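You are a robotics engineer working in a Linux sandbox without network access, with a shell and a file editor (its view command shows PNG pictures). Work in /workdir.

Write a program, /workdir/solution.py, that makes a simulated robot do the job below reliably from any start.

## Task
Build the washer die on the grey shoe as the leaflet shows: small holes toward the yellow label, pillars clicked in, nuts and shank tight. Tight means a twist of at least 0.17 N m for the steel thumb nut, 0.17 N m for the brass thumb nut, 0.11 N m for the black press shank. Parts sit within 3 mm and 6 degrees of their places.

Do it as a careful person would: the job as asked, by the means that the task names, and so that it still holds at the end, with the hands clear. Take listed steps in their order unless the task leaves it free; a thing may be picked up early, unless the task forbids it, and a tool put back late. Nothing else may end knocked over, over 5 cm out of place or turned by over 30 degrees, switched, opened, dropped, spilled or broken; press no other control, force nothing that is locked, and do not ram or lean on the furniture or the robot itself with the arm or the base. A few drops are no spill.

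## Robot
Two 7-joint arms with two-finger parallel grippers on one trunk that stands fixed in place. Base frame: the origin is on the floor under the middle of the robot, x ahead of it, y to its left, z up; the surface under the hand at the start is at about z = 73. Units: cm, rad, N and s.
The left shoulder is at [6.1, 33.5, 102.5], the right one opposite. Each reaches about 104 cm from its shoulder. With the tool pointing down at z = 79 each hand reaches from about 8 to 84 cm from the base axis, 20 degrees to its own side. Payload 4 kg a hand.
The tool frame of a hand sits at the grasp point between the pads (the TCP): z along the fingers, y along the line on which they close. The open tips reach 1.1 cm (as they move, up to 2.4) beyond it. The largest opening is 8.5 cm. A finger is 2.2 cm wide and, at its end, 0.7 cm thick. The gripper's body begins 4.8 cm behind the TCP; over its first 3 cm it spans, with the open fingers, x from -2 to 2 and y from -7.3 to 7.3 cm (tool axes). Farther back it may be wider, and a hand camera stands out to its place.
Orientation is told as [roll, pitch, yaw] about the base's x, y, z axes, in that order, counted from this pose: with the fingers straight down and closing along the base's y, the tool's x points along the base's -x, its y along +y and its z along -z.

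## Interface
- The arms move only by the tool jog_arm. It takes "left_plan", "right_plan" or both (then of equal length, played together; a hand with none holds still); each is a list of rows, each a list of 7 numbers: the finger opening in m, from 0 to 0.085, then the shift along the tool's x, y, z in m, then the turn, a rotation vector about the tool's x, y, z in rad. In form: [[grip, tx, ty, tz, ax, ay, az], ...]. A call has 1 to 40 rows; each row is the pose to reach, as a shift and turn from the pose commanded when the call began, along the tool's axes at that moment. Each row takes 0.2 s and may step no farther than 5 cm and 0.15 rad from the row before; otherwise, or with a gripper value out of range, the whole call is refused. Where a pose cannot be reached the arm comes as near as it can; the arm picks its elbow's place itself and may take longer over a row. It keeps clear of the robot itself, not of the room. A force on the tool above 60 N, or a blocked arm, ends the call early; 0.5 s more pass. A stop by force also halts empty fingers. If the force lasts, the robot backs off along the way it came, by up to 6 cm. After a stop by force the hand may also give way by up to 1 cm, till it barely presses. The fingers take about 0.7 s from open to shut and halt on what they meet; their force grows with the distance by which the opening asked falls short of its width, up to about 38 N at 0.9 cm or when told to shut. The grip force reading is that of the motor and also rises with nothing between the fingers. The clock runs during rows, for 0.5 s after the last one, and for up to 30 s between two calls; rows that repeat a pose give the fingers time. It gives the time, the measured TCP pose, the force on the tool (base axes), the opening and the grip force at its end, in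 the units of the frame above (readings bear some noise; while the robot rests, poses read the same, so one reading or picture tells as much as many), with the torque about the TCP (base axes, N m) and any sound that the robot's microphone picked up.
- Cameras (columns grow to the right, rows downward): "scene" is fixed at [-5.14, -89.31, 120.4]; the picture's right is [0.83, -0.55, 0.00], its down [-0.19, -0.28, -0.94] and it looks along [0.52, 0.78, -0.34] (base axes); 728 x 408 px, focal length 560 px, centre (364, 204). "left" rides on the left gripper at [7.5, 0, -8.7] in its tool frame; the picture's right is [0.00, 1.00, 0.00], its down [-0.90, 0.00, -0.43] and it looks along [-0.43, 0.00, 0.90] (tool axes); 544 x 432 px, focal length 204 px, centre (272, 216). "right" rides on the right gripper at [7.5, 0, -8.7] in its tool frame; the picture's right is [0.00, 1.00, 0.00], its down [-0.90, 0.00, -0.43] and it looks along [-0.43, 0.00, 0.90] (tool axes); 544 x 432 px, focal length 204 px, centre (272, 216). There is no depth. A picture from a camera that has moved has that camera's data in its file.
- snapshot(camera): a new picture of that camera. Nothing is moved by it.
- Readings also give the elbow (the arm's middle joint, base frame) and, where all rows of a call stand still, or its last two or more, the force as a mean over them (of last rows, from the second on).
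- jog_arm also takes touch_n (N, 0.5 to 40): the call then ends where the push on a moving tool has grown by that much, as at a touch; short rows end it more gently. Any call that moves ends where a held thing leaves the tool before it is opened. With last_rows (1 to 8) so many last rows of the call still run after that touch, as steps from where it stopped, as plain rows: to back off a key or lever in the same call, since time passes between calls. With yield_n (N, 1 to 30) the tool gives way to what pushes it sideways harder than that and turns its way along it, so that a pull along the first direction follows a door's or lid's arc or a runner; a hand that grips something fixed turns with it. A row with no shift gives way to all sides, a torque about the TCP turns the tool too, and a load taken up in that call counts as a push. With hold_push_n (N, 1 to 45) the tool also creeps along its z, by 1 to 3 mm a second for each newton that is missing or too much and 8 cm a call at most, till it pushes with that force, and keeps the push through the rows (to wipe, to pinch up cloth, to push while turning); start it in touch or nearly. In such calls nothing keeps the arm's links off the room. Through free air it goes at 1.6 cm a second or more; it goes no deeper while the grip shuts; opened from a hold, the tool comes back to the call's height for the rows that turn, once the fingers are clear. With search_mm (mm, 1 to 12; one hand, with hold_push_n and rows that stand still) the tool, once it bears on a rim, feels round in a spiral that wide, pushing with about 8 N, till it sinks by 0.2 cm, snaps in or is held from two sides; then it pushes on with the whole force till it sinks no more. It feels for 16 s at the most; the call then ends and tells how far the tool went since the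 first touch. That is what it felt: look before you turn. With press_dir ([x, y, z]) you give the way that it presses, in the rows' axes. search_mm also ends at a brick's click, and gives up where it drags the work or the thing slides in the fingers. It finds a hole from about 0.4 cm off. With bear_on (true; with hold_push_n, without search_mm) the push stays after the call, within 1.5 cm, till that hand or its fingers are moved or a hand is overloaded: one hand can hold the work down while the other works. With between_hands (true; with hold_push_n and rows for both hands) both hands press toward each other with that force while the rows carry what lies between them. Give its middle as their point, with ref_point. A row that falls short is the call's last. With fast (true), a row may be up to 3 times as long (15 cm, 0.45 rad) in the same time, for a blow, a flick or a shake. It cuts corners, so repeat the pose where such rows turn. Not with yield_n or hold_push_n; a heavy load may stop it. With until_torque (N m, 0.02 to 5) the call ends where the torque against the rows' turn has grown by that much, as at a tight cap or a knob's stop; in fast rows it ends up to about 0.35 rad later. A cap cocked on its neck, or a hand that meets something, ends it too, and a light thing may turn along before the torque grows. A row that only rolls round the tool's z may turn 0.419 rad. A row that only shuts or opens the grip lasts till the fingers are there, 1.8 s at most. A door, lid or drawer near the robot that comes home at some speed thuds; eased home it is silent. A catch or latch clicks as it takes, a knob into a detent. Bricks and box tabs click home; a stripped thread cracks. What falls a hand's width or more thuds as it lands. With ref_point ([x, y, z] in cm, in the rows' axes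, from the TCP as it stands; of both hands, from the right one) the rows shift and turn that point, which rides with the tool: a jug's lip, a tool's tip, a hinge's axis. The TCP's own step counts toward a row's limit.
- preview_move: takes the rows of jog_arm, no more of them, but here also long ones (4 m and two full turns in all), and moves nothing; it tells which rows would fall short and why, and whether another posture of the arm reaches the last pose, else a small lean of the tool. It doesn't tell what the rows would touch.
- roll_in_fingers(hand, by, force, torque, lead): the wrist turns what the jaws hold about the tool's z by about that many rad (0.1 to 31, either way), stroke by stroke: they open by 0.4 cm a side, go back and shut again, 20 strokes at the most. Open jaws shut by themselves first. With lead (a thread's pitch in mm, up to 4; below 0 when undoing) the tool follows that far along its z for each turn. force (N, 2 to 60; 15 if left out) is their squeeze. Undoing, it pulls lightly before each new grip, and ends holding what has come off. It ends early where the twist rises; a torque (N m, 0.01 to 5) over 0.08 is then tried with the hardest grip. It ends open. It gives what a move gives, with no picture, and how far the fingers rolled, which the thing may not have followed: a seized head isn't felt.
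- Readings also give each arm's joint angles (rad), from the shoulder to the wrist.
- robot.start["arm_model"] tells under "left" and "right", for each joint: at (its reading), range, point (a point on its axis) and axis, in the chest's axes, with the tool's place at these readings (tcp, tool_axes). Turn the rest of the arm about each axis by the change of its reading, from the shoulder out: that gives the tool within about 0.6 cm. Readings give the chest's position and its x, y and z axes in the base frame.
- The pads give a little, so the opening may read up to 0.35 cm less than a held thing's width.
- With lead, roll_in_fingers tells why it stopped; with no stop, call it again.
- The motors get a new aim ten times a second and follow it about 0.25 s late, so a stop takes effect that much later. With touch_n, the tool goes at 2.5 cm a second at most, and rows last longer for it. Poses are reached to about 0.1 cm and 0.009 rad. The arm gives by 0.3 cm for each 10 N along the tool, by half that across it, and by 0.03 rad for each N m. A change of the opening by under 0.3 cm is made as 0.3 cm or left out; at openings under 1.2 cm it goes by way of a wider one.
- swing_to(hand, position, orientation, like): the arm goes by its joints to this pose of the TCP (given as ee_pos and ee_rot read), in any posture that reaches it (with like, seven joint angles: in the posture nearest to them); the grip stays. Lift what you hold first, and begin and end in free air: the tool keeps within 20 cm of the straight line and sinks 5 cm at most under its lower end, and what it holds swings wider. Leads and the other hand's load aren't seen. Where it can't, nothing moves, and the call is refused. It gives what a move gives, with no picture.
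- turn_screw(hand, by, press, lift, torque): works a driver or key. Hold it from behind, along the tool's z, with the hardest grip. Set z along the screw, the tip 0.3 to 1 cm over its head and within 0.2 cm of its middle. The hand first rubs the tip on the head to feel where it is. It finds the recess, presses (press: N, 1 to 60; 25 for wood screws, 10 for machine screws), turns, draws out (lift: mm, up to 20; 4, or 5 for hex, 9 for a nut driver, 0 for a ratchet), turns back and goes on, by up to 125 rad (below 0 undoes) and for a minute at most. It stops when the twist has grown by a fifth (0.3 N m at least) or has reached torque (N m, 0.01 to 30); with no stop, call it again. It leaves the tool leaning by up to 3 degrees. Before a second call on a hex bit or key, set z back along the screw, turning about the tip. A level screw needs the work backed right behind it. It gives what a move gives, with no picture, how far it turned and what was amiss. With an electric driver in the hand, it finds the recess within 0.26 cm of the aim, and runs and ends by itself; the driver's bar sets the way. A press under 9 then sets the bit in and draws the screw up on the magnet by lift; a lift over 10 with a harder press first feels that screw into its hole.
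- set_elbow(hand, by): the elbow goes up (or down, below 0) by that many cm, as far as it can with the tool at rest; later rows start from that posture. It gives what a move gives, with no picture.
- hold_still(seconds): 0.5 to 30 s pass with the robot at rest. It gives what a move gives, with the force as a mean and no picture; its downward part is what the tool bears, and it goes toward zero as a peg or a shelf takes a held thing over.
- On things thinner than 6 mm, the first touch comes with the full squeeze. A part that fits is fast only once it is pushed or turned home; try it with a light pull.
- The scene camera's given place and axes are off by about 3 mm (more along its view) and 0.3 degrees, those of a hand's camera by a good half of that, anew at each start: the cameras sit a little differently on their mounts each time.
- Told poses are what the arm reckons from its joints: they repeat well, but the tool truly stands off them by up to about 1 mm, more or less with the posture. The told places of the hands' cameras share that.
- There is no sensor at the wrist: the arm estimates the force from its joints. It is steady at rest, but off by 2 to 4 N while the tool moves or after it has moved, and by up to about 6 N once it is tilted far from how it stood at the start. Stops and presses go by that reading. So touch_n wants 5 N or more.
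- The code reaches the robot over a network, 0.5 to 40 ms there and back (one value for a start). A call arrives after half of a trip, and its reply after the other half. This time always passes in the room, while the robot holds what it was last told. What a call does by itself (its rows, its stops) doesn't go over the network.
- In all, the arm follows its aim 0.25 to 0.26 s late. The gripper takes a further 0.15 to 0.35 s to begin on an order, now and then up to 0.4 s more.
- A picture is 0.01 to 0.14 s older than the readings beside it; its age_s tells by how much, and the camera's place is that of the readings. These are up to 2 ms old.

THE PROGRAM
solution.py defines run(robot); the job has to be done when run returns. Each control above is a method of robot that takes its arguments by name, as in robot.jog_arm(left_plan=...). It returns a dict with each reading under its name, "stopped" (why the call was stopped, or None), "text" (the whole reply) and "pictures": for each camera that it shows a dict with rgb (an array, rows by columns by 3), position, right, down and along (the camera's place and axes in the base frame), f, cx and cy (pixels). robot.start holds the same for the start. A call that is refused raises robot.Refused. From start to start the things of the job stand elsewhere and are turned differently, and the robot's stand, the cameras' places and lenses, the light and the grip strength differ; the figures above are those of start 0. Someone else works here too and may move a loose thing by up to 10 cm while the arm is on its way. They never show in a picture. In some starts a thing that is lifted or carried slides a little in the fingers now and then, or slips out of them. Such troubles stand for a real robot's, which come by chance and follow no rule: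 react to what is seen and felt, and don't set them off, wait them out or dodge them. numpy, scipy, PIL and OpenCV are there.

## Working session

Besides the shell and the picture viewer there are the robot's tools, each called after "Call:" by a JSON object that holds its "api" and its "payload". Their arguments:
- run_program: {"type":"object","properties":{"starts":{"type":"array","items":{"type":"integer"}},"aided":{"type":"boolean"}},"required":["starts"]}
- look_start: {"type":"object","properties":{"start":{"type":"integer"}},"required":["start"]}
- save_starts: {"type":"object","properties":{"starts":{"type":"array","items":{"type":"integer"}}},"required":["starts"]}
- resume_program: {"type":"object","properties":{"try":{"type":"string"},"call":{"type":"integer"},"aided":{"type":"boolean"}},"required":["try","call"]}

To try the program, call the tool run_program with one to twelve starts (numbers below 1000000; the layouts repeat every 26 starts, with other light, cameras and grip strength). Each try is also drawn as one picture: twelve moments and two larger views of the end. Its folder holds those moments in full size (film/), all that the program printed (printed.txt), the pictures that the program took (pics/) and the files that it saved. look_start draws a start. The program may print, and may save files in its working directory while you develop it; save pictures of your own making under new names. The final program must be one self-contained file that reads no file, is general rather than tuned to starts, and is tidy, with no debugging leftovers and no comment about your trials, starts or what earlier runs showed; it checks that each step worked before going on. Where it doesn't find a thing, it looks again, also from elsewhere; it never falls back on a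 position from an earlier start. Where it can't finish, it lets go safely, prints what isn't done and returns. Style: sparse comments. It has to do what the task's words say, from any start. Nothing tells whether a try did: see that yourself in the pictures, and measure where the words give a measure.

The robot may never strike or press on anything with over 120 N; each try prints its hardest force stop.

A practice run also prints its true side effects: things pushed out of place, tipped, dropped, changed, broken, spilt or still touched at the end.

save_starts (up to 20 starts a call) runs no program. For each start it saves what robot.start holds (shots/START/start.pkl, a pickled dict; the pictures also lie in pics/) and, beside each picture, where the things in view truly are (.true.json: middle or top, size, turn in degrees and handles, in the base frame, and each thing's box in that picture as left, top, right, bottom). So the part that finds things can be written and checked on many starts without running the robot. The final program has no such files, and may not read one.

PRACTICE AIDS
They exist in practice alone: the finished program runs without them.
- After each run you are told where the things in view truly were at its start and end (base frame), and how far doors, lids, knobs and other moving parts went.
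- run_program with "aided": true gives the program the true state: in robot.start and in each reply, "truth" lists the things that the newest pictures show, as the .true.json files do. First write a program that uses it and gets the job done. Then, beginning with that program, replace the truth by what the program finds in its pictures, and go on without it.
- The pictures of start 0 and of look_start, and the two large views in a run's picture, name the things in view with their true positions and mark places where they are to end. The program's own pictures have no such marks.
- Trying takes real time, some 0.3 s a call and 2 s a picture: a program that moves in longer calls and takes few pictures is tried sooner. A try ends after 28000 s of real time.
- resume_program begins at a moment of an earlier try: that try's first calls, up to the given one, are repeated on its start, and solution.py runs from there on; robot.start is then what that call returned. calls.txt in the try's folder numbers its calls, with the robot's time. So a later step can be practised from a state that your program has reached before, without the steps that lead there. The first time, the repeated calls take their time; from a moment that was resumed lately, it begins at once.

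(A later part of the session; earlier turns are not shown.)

View /workdir/v/a.png

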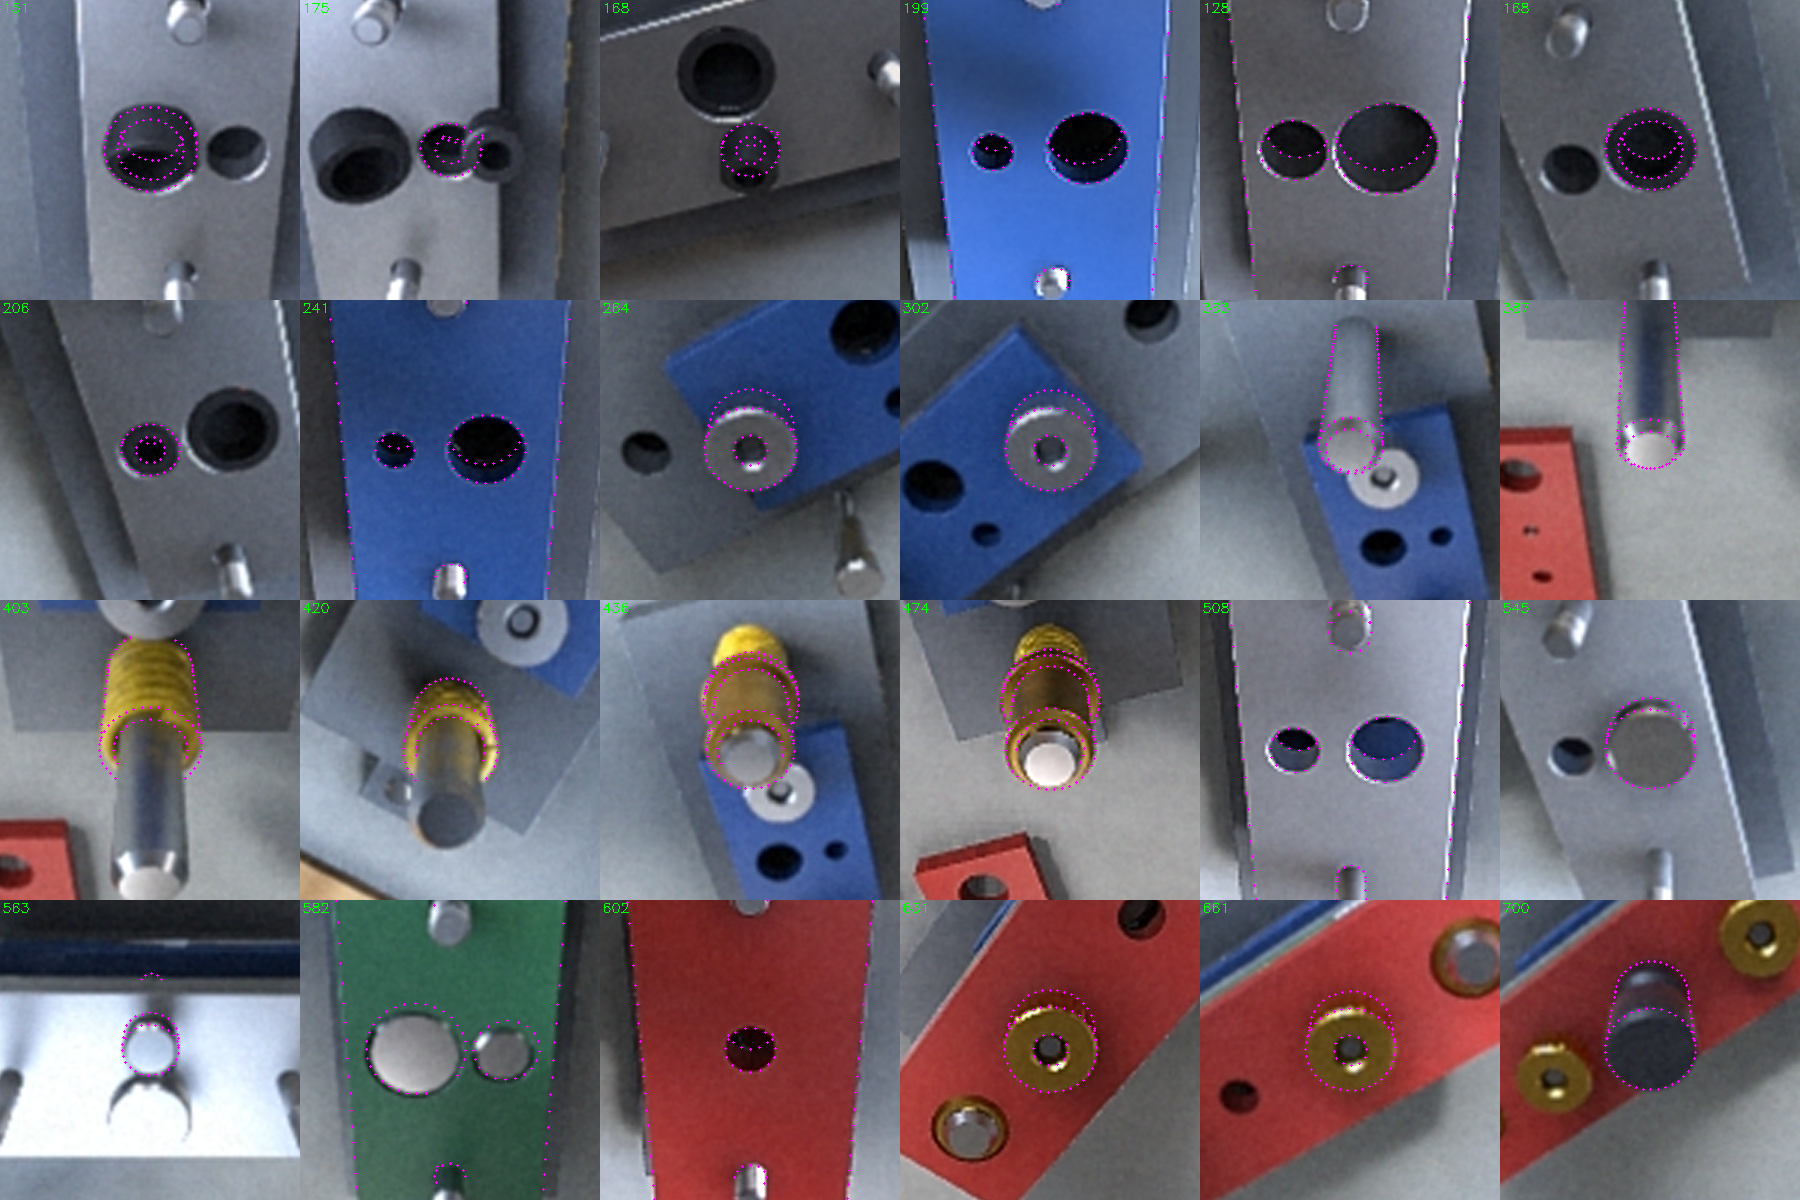

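```bash
cd /workdir && wc -l src/*.py && cat src/a_head.py src/b_solid.py src/c_view.py
```

```text
   46 src/a_head.py
   91 src/b_solid.py
   89 src/c_view.py
  195 src/d_arm.py
  118 src/e_kinds.py
  133 src/f_fit.py
  135 src/g_find.py
  135 src/h_scene.py
  126 src/i_grasp.py
  230 src/j_robot.py
  346 src/k_job.py
   55 src/z_dbg.py
 1699 total
"""Builds the washer die on the grey shoe.

Things are found by fitting the edges of solid models to hand-camera pictures.
Units are cm, rad and N, in the base frame unless a name says otherwise.
"""
import copy
import dataclasses
import functools
import itertools

import cv2
import numpy as np
from scipy import ndimage
from scipy.spatial.transform import Rotation

PI = np.pi
UP = np.array([0.0, 0.0, 1.0])
TABLE = 73.0


def vec(*v):
    return np.array(v, float)


def unit(v):
    return v / (np.linalg.norm(v, axis=-1, keepdims=True) + 1e-12)


def wrap(a):
    return (a + PI) % (2 * PI) - PI


def turn(v):
    return Rotation.from_rotvec(v).as_matrix()


def rot_z(a):
    c, s = np.cos(a), np.sin(a)
    return np.array([[c, -s, 0], [s, c, 0], [0, 0, 1.0]])


def rot_y(a):
    c, s = np.cos(a), np.sin(a)
    return np.array([[c, 0, s], [0, 1.0, 0], [-s, 0, c]])


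# ---------------------------------------------------------------- solid models

class Solid:
    """Boxes (x0, x1, y0, y1, z0, z1) and upright rods less bores (x, y, r, z0, z1)."""

    def __init__(self, boxes=(), rods=(), bores=(), pitch=0.25, outline=False, coiled=False):
        self.boxes = np.array(boxes, float).reshape(-1, 6)
        self.rods = np.array(rods, float).reshape(-1, 5)
        self.bores = np.array(bores, float).reshape(-1, 5)
        self.pitch, self.outline, self.coiled = pitch, outline, coiled
        points, tangents = [], []
        for x, y, r, z0, z1 in np.vstack([self.rods, self.bores]):
            a = np.linspace(0, 2 * PI, max(12, int(2 * PI * round(r, 1) / pitch)), endpoint=False)
            chamfer = z1 - z0 < 0.25
            for z in (z1 if z0 else z0,) if chamfer else (z0, z1):
                points.append(np.c_[x + r * np.cos(a), y + r * np.sin(a), z + 0 * a])
                tangents.append(np.c_[-np.sin(a), np.cos(a), 0 * a])
        for box in self.boxes.reshape(-1, 3, 2):
            for k in range(3):
                n = max(1, int(round(box[k, 1] - box[k, 0]) / (2 * pitch)))
                for u, v in itertools.product(box[k - 1], box[k - 2]):
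                    p = np.zeros((n, 3))
                    p[:, k] = box[k, 0] + (np.arange(n) + 0.5) / n * (box[k, 1] - box[k, 0])
                    p[:, k - 1], p[:, k - 2] = u, v
                    points.append(p)
                    tangents.append(np.tile(np.eye(3)[k], (n, 1)))
        self.points, self.tangents = np.vstack(points), np.vstack(tangents)
        self.middle = (self.points.min(0) + self.points.max(0)) / 2
        self.radius = np.linalg.norm(self.points - self.middle, axis=1).max()
        inner = np.random.default_rng(0).uniform(self.points.min(0), self.points.max(0), (600, 3))
        self.core = inner[np.argsort(self.distance(inner) > -0.1, kind='stable')[:60]]
        self.lumps = [np.array(list(itertools.product(box[:2], box[2:4], (z, min(z + 2.3, box[5])))))
                      for box in self.boxes for z in np.arange(box[4], box[5], 2.3)]
        ring = np.array([rot_z(a)[0] for a in np.arange(16) * PI / 8])
        self.lumps += [np.vstack([(x, y, z) + r * ring for z in (z0, z1)]) for x, y, r, z0, z1 in self.rods]

    def distance(self, p, hollow=True):
        """Signed distance of points from the surface."""
        def combine(*parts):
            outside = np.sqrt(sum(np.maximum(q, 0) ** 2 for q in parts))
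            return outside + np.minimum(np.maximum.reduce(parts), 0)

        def rod(cx, cy, r, z0, z1):
            return combine(np.hypot(x - cx, y - cy) - r, np.maximum(z0 - z, z - z1))

        x, y, z = p[..., 0], p[..., 1], p[..., 2]
        d = np.full(x.shape, 1e3)
        for x0, x1, y0, y1, z0, z1 in self.boxes:
            d = np.minimum(d, combine(np.maximum(x0 - x, x - x1), np.maximum(y0 - y, y - y1),
                                      np.maximum(z0 - z, z - z1)))
        for r in self.rods:
            d = np.minimum(d, rod(*r))
        if hollow:
            for cx, cy, r, z0, z1 in self.bores:
                d = np.maximum(d, -rod(cx, cy, r, z0 - 0.1, z1 + 0.1))
        return d

    def all_edges(self, eye):
        points, tangents = [self.points], [self.tangents]
        for x, y, r, z0, z1 in self.rods:
            d = np.hypot(eye[0] - x, eye[1] - y)
            a, b = np.arctan2(eye[1] - y, eye[0] - x), np.arccos(min(1.0, r / max(d, 1e-6)))
            slant = d / np.hypot(d, eye[2] - z1)
            n = int(round(z1 - z0, 1) * round(slant, 1) / self.pitch)
            z = z0 + (np.arange(n) + 0.5) / max(n, 1) * (z1 - z0)
            for t in (a - b, a + b):
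                points.append(np.c_[x + r * np.cos(t) + 0 * z, y + r * np.sin(t) + 0 * z, z])
                tangents.append(np.tile(UP, (n, 1)))
        return np.vstack(points), np.vstack(tangents)

    def hides(self, p, eye):
        steps = vec(0.12, 0.25, 0.45, 0.7, 1.0, 1.4, 1.9, 2.5, 3.2, 4.2)
        way = unit(eye - p)
        if self.distance(p).min() < 1:
            return self.distance(p[:, None] + way[:, None] * steps[:, None]).min(1) < -0.02
        for _ in range(12):
            gap = np.maximum(self.distance(p), 0)
            p = p + way * np.minimum(gap, 20)[:, None]
        return gap < 0.1

    def edges(self, eye):
        """Points and tangents of the edges that are seen from a place in the model's frame."""
        p, t = self.all_edges(eye)
        if self.outline:
            line = p[:, None] + unit(eye - p)[:, None] * vec(-2, -1, -0.4, 0.4, 1, 2)[:, None]
            seen = self.distance(line, False).min(1) > -0.04
        else:
            seen = ~self.hides(p, eye)
        return p[seen], t[seen]


# ---------------------------------------------------------------- pictures

EDGE_FLOOR = 2.8


def edge_directions(image, floor):
    """Per pixel the doubled angle of the colour gradient, as a vector that saturates at length 1."""
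    gx, gy = (cv2.Sobel(image, cv2.CV_32F, *d, scale=0.125) for d in ((1, 0), (0, 1)))
    mean = np.full((1, 3), 1 / 3, np.float32)
    xx, yy, xy = (cv2.transform(g, mean) for g in (gx * gx, gy * gy, gx * gy))
    total = xx + yy + np.float32(floor ** 2)
    return cv2.merge([(xx - yy) / total, 2 * xy / total])


class View:
    """A picture with its camera; mount holds the camera's corrections (shift, turn)."""

    def __init__(self, picture, mount, blind=None):
        self.rgb = np.asarray(picture['rgb'])
        self.told_eye = np.array(picture['position'], float)
        axes = np.array([picture[k] for k in ('right', 'down', 'along')], float).T
        self.told_axes = Rotation.from_matrix(axes).as_matrix()
        self.f = picture['f']
        self.centre = vec(picture['cx'], picture['cy']) - 0.5
        self.mount = mount
        self.usable = np.zeros(self.rgb.shape[:2], np.uint8)
        self.usable[3:-3, 3:-3] = 1
        if blind is not None:
            self.usable[blind] = 0
        self.image = cv2.GaussianBlur(self.rgb.astype(np.float32), (0, 0), 0.6)
        pixels = self.image[4:240:8, 4::8].reshape(-1, 3) + 4
        colourful = pixels.max(1) / pixels.min(1)
        self.grey = np.median(pixels[colourful <= np.percentile(colourful, 70)], axis=0)
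        self.known = np.zeros_like(self.usable)
        self.layers = {}
        self.update()

    def layer(self, coiled=False):
        """The picture and its edge directions; for coils, its yellowness with the gaps closed."""
        if coiled not in self.layers:
            image = self.image
            if coiled:
                g, b = (self.image[..., k] / self.grey[k] for k in (1, 2))
                yellow = cv2.morphologyEx(200 * (g - b) / (g + b + 0.6), cv2.MORPH_CLOSE,
                                          cv2.getStructuringElement(cv2.MORPH_ELLIPSE, (7, 7)))
                image = cv2.merge([cv2.GaussianBlur(yellow, (0, 0), 1)] * 3)
            self.layers[coiled] = image, edge_directions(image, EDGE_FLOOR)
        return self.layers[coiled]

    def update(self):
        self.eye = self.told_eye + self.told_axes @ self.mount[:3]
        self.axes = self.told_axes @ turn(self.mount[3:])

    def project(self, p):
        c = (p - self.eye) @ self.axes
        return self.centre + self.f * c[..., :2] / np.maximum(c[..., 2:], 0.5)

    def shows(self, p):
        return sample(self.usable, self.project(p), cv2.INTER_NEAREST) > 0

    def edge_offsets(self, p, t, reach, coiled=False):
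        """Looks across model edges: image normals, offsets to the picture's edges, strengths."""
        uv = self.project(p)
        along = unit(self.project(p + 0.02 * t) - uv)
        normal = np.c_[-along[:, 1], along[:, 0]]
        s = np.arange(-reach - 1, reach + 1.01, 0.5)
        line = uv[:, None] + normal[:, None] * s[:, None]
        image = self.layer(coiled)[0]
        colours = sum(sample(image, line + k * along[:, None]) for k in (-1.0, 0.0, 1.0)) / 3
        slope = np.sqrt(((colours[:, 2:] - colours[:, :-2]) ** 2).mean(-1))
        s, mid = s[2:-2], slope[:, 1:-1]
        peak = (mid >= slope[:, :-2]) & (mid > slope[:, 2:])
        worth = peak * mid / (mid + 12) * np.exp(-0.5 * (s / (0.7 * reach)) ** 2)
        k = worth.argmax(1)
        rows = np.arange(len(p))
        a, b, c = slope[rows, k], slope[rows, k + 1], slope[rows, k + 2]
        offset = s[k] + 0.25 * np.clip((a - c) / (a - 2 * b + c - 1e-6), -1, 1)
        return normal, offset, peak[rows, k] * b * b / (b * b + 25)


def sample(image, uv, mode=cv2.INTER_LINEAR):
    flat = np.ascontiguousarray(uv, np.float32).reshape(-1, 2)
    n = len(flat)
    padded = np.zeros((n // 1024 + 1, 1024, 2), np.float32)
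    padded.reshape(-1, 2)[:n] = flat
    out = cv2.remap(image, padded, None, mode)
    return out.reshape((-1,) + image.shape[2:])[:n].reshape(uv.shape[:-1] + image.shape[2:])
```

```bash
cd /workdir && cat src/d_arm.py src/e_kinds.py
```

```text
# ---------------------------------------------------------------- arms

DOWN = np.diag([-1.0, 1.0, -1.0])
CAMERA = vec(7.5, 0, -8.7)
OPEN = 8.5


def tool_axes(yaw, lean=0.0):
    """Fingers down, leaning toward the heading yaw by lean; the camera trails the heading."""
    return rot_z(yaw) @ rot_y(-lean) @ DOWN


def tip_length(width):
    return float(np.interp(width, [0, 1.2, 2.4, 4, 5.4, 7, 8.5], [2.4, 2.43, 2.38, 2.25, 2.01, 1.62, 1.08]))


class Kinematics:
    def __init__(self, start, side):
        model = start['arm_model'][side]
        chest, axes = np.array(start['chest position'], float), np.array(start['chest axes'], float).T
        self.at, self.range = np.array(model['at']), np.array(model['range'])
        self.points = np.array(model['point']) @ axes.T + chest
        self.axes = unit(np.array(model['axis']) @ axes.T)
        self.tcp = axes @ np.array(model['tcp']) + chest
        self.tool = Rotation.from_matrix(axes @ np.array(model['tool_axes']).T).as_matrix()
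        self.sign = 1 if side == 'left' else -1
        tcp, self.upright_tool, points, axes = self.forward(np.zeros(7))
        self.senses = np.sign(axes.sum(1))
        self.shoulder = vec(*points[0, :2], points[1, 2])
        self.upper, self.fore, self.wrist = np.diff([*points[[1, 3, 5], 2], tcp[2]])

    def forward(self, q):
        R, t, points, axes = np.eye(3), np.zeros(3), [], []
        for r, p, a in zip(turn(self.axes * (q - self.at)[:, None]), self.points, self.axes):
            points.append(R @ p + t)
            axes.append(R @ a)
            t, R = t + R @ (p - r @ p), R @ r
        return R @ self.tcp + t, R @ self.tool, np.array(points), np.array(axes)

    def polish(self, q, p, R):
        for _ in range(4):
            tcp, tool, points, axes = self.forward(q)
            J = np.vstack([np.cross(axes, tcp - points).T / 30, axes.T])
            error = np.r_[(p - tcp) / 30, Rotation.from_matrix(R @ tool.T).as_rotvec()]
            q = q + J.T @ np.linalg.solve(J @ J.T + 1e-4 * np.eye(6), error)
        return q

    def within(self, q):
        return bool(np.all((q > self.range[:, 0] + 0.05) & (q < self.range[:, 1] - 0.05)))

    def reaches(self, p, R):
        return 30 < np.linalg.norm(p - self.wrist * R[:, 2] - self.shoulder) < 71.3

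    def posture(self, p, R, near=None):
        """The most comfortable joint angles for a pose and their cost; None if out of reach."""
        line = p - self.wrist * R[:, 2] - self.shoulder
        d = np.linalg.norm(line)
        if not self.reaches(p, R):
            return None, np.inf
        line = line / d
        foot = (self.upper ** 2 - self.fore ** 2 + d * d) / (2 * d)
        up = unit(UP - line * line[2])
        out = np.cross(up, line) * self.sign
        best = None, np.inf
        for swivel in (0.4, 0.1, 0.7, 1.0, -0.2, 1.3):
            elbow = foot * line + np.sqrt(self.upper ** 2 - foot ** 2) * (np.cos(swivel) * up + np.sin(swivel) * out)
            angles, frame = [], np.eye(3)
            for link in (elbow, d * line - elbow, R[:, 2]):
                x, y, z = unit(link) @ frame
                angles += [np.arctan2(y, x), np.arccos(np.clip(z, -1, 1))]
                frame = frame @ rot_z(angles[-2]) @ rot_y(angles[-1])
            rest = frame.T @ R @ self.upright_tool.T
            angles = np.array(angles + [np.arctan2(rest[1, 0], rest[0, 0])])
            for flip in (0, 1):
                q = wrap((angles + flip * vec(0, 0, 0, 0, PI, -2 * angles[5], PI)) * self.senses)
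                room = np.minimum(q - self.range[:, 0], self.range[:, 1] - q)
                if room.min() < 0.12 or abs(q[5]) < 0.25 or q[1] < 0.12 or elbow[2] < -5:
                    continue
                cost = (swivel - 0.4) ** 2 + (np.maximum(0.5 - room, 0) ** 2).sum() * 6
                cost += max(0, d - 68) * 0.15 + max(0, abs(q[4]) - 1.6) + max(0, 0.5 - abs(q[5]))
                if near is not None:
                    cost += 0.05 * np.abs(q - near).sum()
                if cost < best[1]:
                    best = q, cost
            if best[1] < 0.05:
                break
        return best


class Trouble(Exception):
    """A step went wrong in a way that a new attempt may mend."""


class Slipped(Trouble):
    pass


class Arm:
    """One arm. aim and aim_axes follow the commanded pose, pos and axes the measured one."""

    def __init__(self, robot, side):
        self.robot, self.side = robot, side
        self.kin = Kinematics(robot.start, side)
        self.mount = np.zeros(6)
        self.grip, self.load, self.clicks = OPEN, None, 0
        self.read(robot.start)
        self.aim, self.aim_axes = self.pos.copy(), self.axes.copy()

    def read(self, reply):
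        def get(key):
            return np.array(reply[f'{self.side}_{key}'], float)
        self.pos, self.force, self.joints = get('ee_pos'), get('force'), get('joint angles')
        self.axes = Rotation.from_euler('xyz', get('ee_rot')).as_matrix() @ DOWN
        self.width, self.squeeze = float(get('width')), float(get('finger_force'))
        self.stopped, self.text = reply['stopped'], reply['text']

    def call(self, name, p, R, **args):
        """Makes a call that is meant to end at a pose."""
        self.read(getattr(self.robot, name)(**args))
        trace(self, name, args)  #DBG
        self.clicks += 'snap' in self.text or 'click' in self.text
        self.aim = np.where(np.abs(self.pos - p) > 0.2, self.pos, p)
        self.aim_axes = R if np.abs(self.axes - R).max() < 0.03 else self.axes
        if self.load and self.width < self.load.width - 0.6:
            raise Slipped(f'the {self.load.kind.name} slipped out')

    def move(self, p=None, R=None, grip=None, step=2.0, rest=0, **options):
        """Straight move; True if nothing stopped it."""
        p = self.aim if p is None else np.array(p, float)
        R = self.aim_axes if R is None else R
        self.grip = self.grip if grip is None else float(np.clip(grip, 0, OPEN))
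        shift = (p - self.aim) @ self.aim_axes
        spin = Rotation.from_matrix(self.aim_axes.T @ R).as_rotvec()
        n = int(min(40 - rest, np.ceil(max(np.linalg.norm(shift) / step, np.linalg.norm(spin) / 0.1, 0.1))))
        rows = [[self.grip / 100, *(np.r_[shift / 100, spin] * k / n).tolist()] for k in range(1, n + 1)]
        self.call('jog_arm', p, R, **{self.side + '_plan': rows + rows[-1:] * rest}, **options)
        return not self.stopped

    def lift(self, by, step=2.0):
        return self.move(self.aim + UP * by, step=step)

    def lower(self, z, step=0.25, force=6):
        """Goes down to a height; False if it meets something, felt twice at the same place."""
        last = None
        for _ in range(5):
            if self.move(vec(*self.aim[:2], z), step=step, touch_n=force) or self.pos[2] < z + 0.08:
                return True
            if last is not None and self.pos[2] > last - 0.15:
                break
            last = self.pos[2]
        return False

    def fingers(self, width):
        self.move(grip=width, rest=1)

    def swing(self, p, R, q):
        rpy = Rotation.from_matrix(R @ DOWN).as_euler('xyz')
        try:
            self.call('swing_to', p, R, hand=self.side, position=p.tolist(), orientation=rpy.tolist(), like=q.tolist())
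        except self.robot.Refused as refusal:
            raise Trouble(f'the {self.side} arm cannot go there: {refusal}')
        if np.linalg.norm(self.pos - p) > 1.0:
            raise Trouble(f'the {self.side} arm was stopped on its way')

    def legs(self, p0, q0, p1, R1, q1, depth=3):
        """Splits a swing into as many legs as keep the tool near the straight line."""
        tcp, tool = self.kin.forward((q0 + q1) / 2)[:2]
        middle = (p0 + p1) / 2
        off = tcp - middle
        if depth == 0 or (-0.8 < off[2] < 3 and np.linalg.norm(off) < 6):
            return [(p1, R1, q1)]
        q = self.kin.polish((q0 + q1) / 2, middle, tool)
        if np.linalg.norm(self.kin.forward(q)[0] - middle) > 0.3 or not self.kin.within(q):
            return [(p1, R1, q1)]
        return self.legs(p0, q0, middle, tool, q, depth - 1) + self.legs(middle, q, p1, R1, q1, depth - 1)

    def press(self, force, search=0, rows=3):
        options = {'search_mm': search} if search else {}
        self.move(rest=rows - 1, hold_push_n=force, press_dir=(-UP @ self.aim_axes).tolist(), **options)
        self.aim = self.pos.copy()

    def roll(self, by, **options):
        self.call('roll_in_fingers', self.aim, self.aim_axes, hand=self.side, by=by, **options)
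        self.grip = self.width

    def look(self):
        reply = self.robot.snapshot(camera=self.side)
        picture = reply['pictures'][self.side]
        rows, columns = np.indices(np.shape(picture['rgb'])[:2])
        fingers = (rows > 240) & (np.abs(columns - picture['cx']) > 8 * self.width - 1)
        view = View(picture, self.mount, fingers | (rows > 345))
        note_view(self, view, reply)  #DBG
        return view


# ---------------------------------------------------------------- the things

class Kind:
    """hold: height over the foot at which the finger tips take the part; slant: how far the hand may lean in fitting it."""

    def __init__(self, name, solid, colour, count=1, hold=0.2, slant=0.0, two_ended=False):
        self.name, self.solid, self.colour, self.count = name, solid, colour, count
        self.hold, self.slant, self.two_ended = hold, slant, two_ended
        self.round = len(solid.boxes) == 0
        self.side_solid = Solid(rods=solid.rods, pitch=0.2, outline=True) if self.round else solid
        self.height = solid.rods[:, 4].max() if self.round else solid.boxes[0, 5]


def turned(*steps, bore=0):
    """A turned part from (radius, top) steps."""
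    tops = [0] + [top for _, top in steps]
    rods = [(0, 0, r, z0, z1) for (r, z1), z0 in zip(steps, tops)]
    return Solid(rods=rods, bores=[(0, 0, bore, 0, tops[-1])] if bore else (), pitch=0.2)


def plate(length, thick, holes, rods=()):
    return Solid([(-length / 2, length / 2, -2.7, 2.7, 0, thick)], rods, [(*h, 0, thick) for h in holes])


def pair(x, *rest):
    return [(x, 0, *rest), (-x, 0, *rest)]


# Ranges of lightness, yellowness and redness.
COLOURS = {'grey': ((-0.65, 2), (-0.25, 0.22), (-0.08, 0.1)), 'black': ((-4, -0.45), (-0.25, 0.25), (-0.08, 0.1)),
           'brass': ((-2, 2), (0.35, 2), (-0.06, 0.12)), 'yellow': ((-2, 2), (0.6, 2), (-0.5, -0.1)),
           'gold': ((-2, 2), (0.35, 2), (-0.2, 0.15)),
           'red': ((-2, 2), (0, 2), (0.4, 2)), 'green': ((-2, 2), (-0.25, 0.4), (-1, -0.25)),
           'blue': ((-2, 2), (-2, -0.35), (-0.4, 0.1)), 'any': ((-9, 9),) * 3}
STUD_X, PILLAR_X, LARGE_Y, SMALL_Y = 4.0, 8.0, 0.9, -1.4
RACK_Y, RACK_FLOOR, RACK_TOP = 8.82, 0.9, 2.7

SHOE = Kind('shoe', Solid([(-10.5, 10.5, -4.5, 4.5, 0, 2.2), (10.5, 12.85, -1.15, 1.15, 0, 0.5),
                           (-12.85, -10.5, -1.15, 1.15, 0, 0.5)],
                          pair(STUD_X, 0.39, 2.2, 5.2) + pair(11.7, 0.45, 0.5, 1.0),
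                          pair(PILLAR_X, 0.85, 0.6, 2.2)), 'grey')
BOARD = Kind('board', Solid([(-13.5, 13.5, -11, 11, 0, 0.9), (-12.15, 12.15, 7.06, 10.58, 0.9, RACK_TOP)],
                            [(x, 2.55, 0.73, 0.9, RACK_TOP) for x in (-10, -4)],
                            [(x, RACK_Y, r, 0.9, RACK_TOP) for x, r in
                             ((-10.5, 0.85), (-5.5, 0.85), (-0.5, 0.62), (4.5, 0.93), (10, 0.62))], 0.35), 'any')
LEAFLET = Kind('leaflet', Solid([(0, 0.15, -21.1, 21.1, 0, 29.7)], pitch=0.5), 'any')
LEAFLET_LEAN = 0.48
LEAFLET.solid.lumps.append(np.array(list(itertools.product((13, 19.5), (-21.1, 21.1), (0, 24)))) @ rot_y(LEAFLET_LEAN))
DIE = Kind('die plate', plate(10.4, 1.2, pair(STUD_X, 0.44) + [(0, LARGE_Y, 1.28), (0, SMALL_Y, 0.85)]), 'grey')
STRIPPER = Kind('stripper plate',
                plate(10.4, 1.0, pair(STUD_X, 0.44) + [(0, LARGE_Y, 0.98), (0, SMALL_Y, 0.49)]), 'blue')
SPACER = Kind('spacer plate',
              plate(10.4, 0.8, pair(STUD_X, 0.44) + [(0, LARGE_Y, 1.3), (0, -1.46, 0.85)]), 'green', hold=0.16)
HOLDER = Kind('punch plate', plate(20, 1.2, pair(PILLAR_X, 1.19) + [(0, LARGE_Y, 0.93), (0, SMALL_Y, 0.63)],
                                   pair(STUD_X, 0.39, 1.2, 4.2)), 'grey')
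TOP = Kind('top plate', plate(20, 1.2, pair(PILLAR_X, 1.19) + pair(STUD_X, 0.44) + [(0, 0, 0.62)]), 'red')
LARGE_RING = Kind('large die ring', turned((1.25, 1.2), bore=0.89), 'black', 1, 0.55, two_ended=True)
SMALL_RING = Kind('small die ring', turned((0.8, 1.2), bore=0.4), 'black', 1, 0.55, two_ended=True)
STEEL_NUT = Kind('steel thumb nut', turned((1.2, 1.4), bore=0.44), 'grey', 2, 0.35, two_ended=True)
BRASS_NUT = Kind('brass thumb nut', turned((1.2, 1.4), bore=0.44), 'gold', 2, 0.5, two_ended=True)
PILLAR = Kind('guide pillar', turned((0.6, 0.2), (0.8, 9.8), (0.6, 10)), 'any', 2, 6.5, 0.8, True)
SPRING = Kind('die spring', turned((1.27, 4.0), bore=0.92), 'yellow', 2, 2.1, 0.55, True)
SPRING.side_solid = Solid(rods=[(0, 0, 1.22, 0.1, 3.9)], pitch=0.2, outline=True, coiled=True)
BUSH = Kind('guide bush', turned((1.48, 0.6), (1.14, 3.93), bore=0.85), 'brass', 2, 1.6, 0.55)
LARGE_PUNCH = Kind('large punch', turned((0.9, 4.1), (1.2, 4.87)), 'grey', 1, 3.9, 0.3)
SMALL_PUNCH = Kind('small punch', turned((0.4, 2.0), (0.6, 4.1), (0.75, 4.87)), 'grey', 1, 3.9, 0.8)
SHANK = Kind('press shank', turned((0.52, 0.92), (1.2, 5.05)), 'black', 1, 3.0)

PLATES = (DIE, STRIPPER, SPACER, HOLDER, TOP)
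ROUNDS = (LARGE_RING, SMALL_RING, STEEL_NUT, BRASS_NUT, SPRING, BUSH, LARGE_PUNCH, SMALL_PUNCH, SHANK, PILLAR)


class Thing:
    """A kind at a pose: R holds its axes as columns, t is the middle of its foot."""

    def __init__(self, kind, R, t):
        self.kind, self.R, self.t = kind, np.array(R), np.array(t, float)
        self.solid = kind.solid if abs(R[2, 2]) > 0.7 else kind.side_solid
        self.score, self.fitted = 0.0, False

    def world(self, p):
        return p @ self.R.T + self.t

    def local(self, p):
        return (p - self.t) @ self.R

    def distance(self, p, hollow=True):
        return self.solid.distance(self.local(p), hollow)

    def copy(self, kind=None):
        return Thing(kind or self.kind, self.R, self.t)

    def spun(self, angle):
        return Thing(self.kind, self.R @ rot_z(angle), self.t)

    def reversed(self):
        return Thing(self.kind, self.R @ rot_y(PI), self.world(UP * self.kind.height))

    @property
    def middle(self):
        return self.world(self.solid.middle)

    @property
    def yaw(self):
        return np.arctan2(self.R[1, 0], self.R[0, 0])

    @property
    def tilt(self):
        return np.arccos(np.clip(self.R[2, 2], -1, 1))

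    @property
    def level(self):
        return abs(self.R[2, 2]) > 0.998

    def __repr__(self):  #DBG
        return f'<{self.kind.name} {self.middle.round(2)} tilt {np.degrees(self.tilt):.0f} yaw {np.degrees(self.yaw):.1f} s {self.score:.2f}>'  #DBG
```

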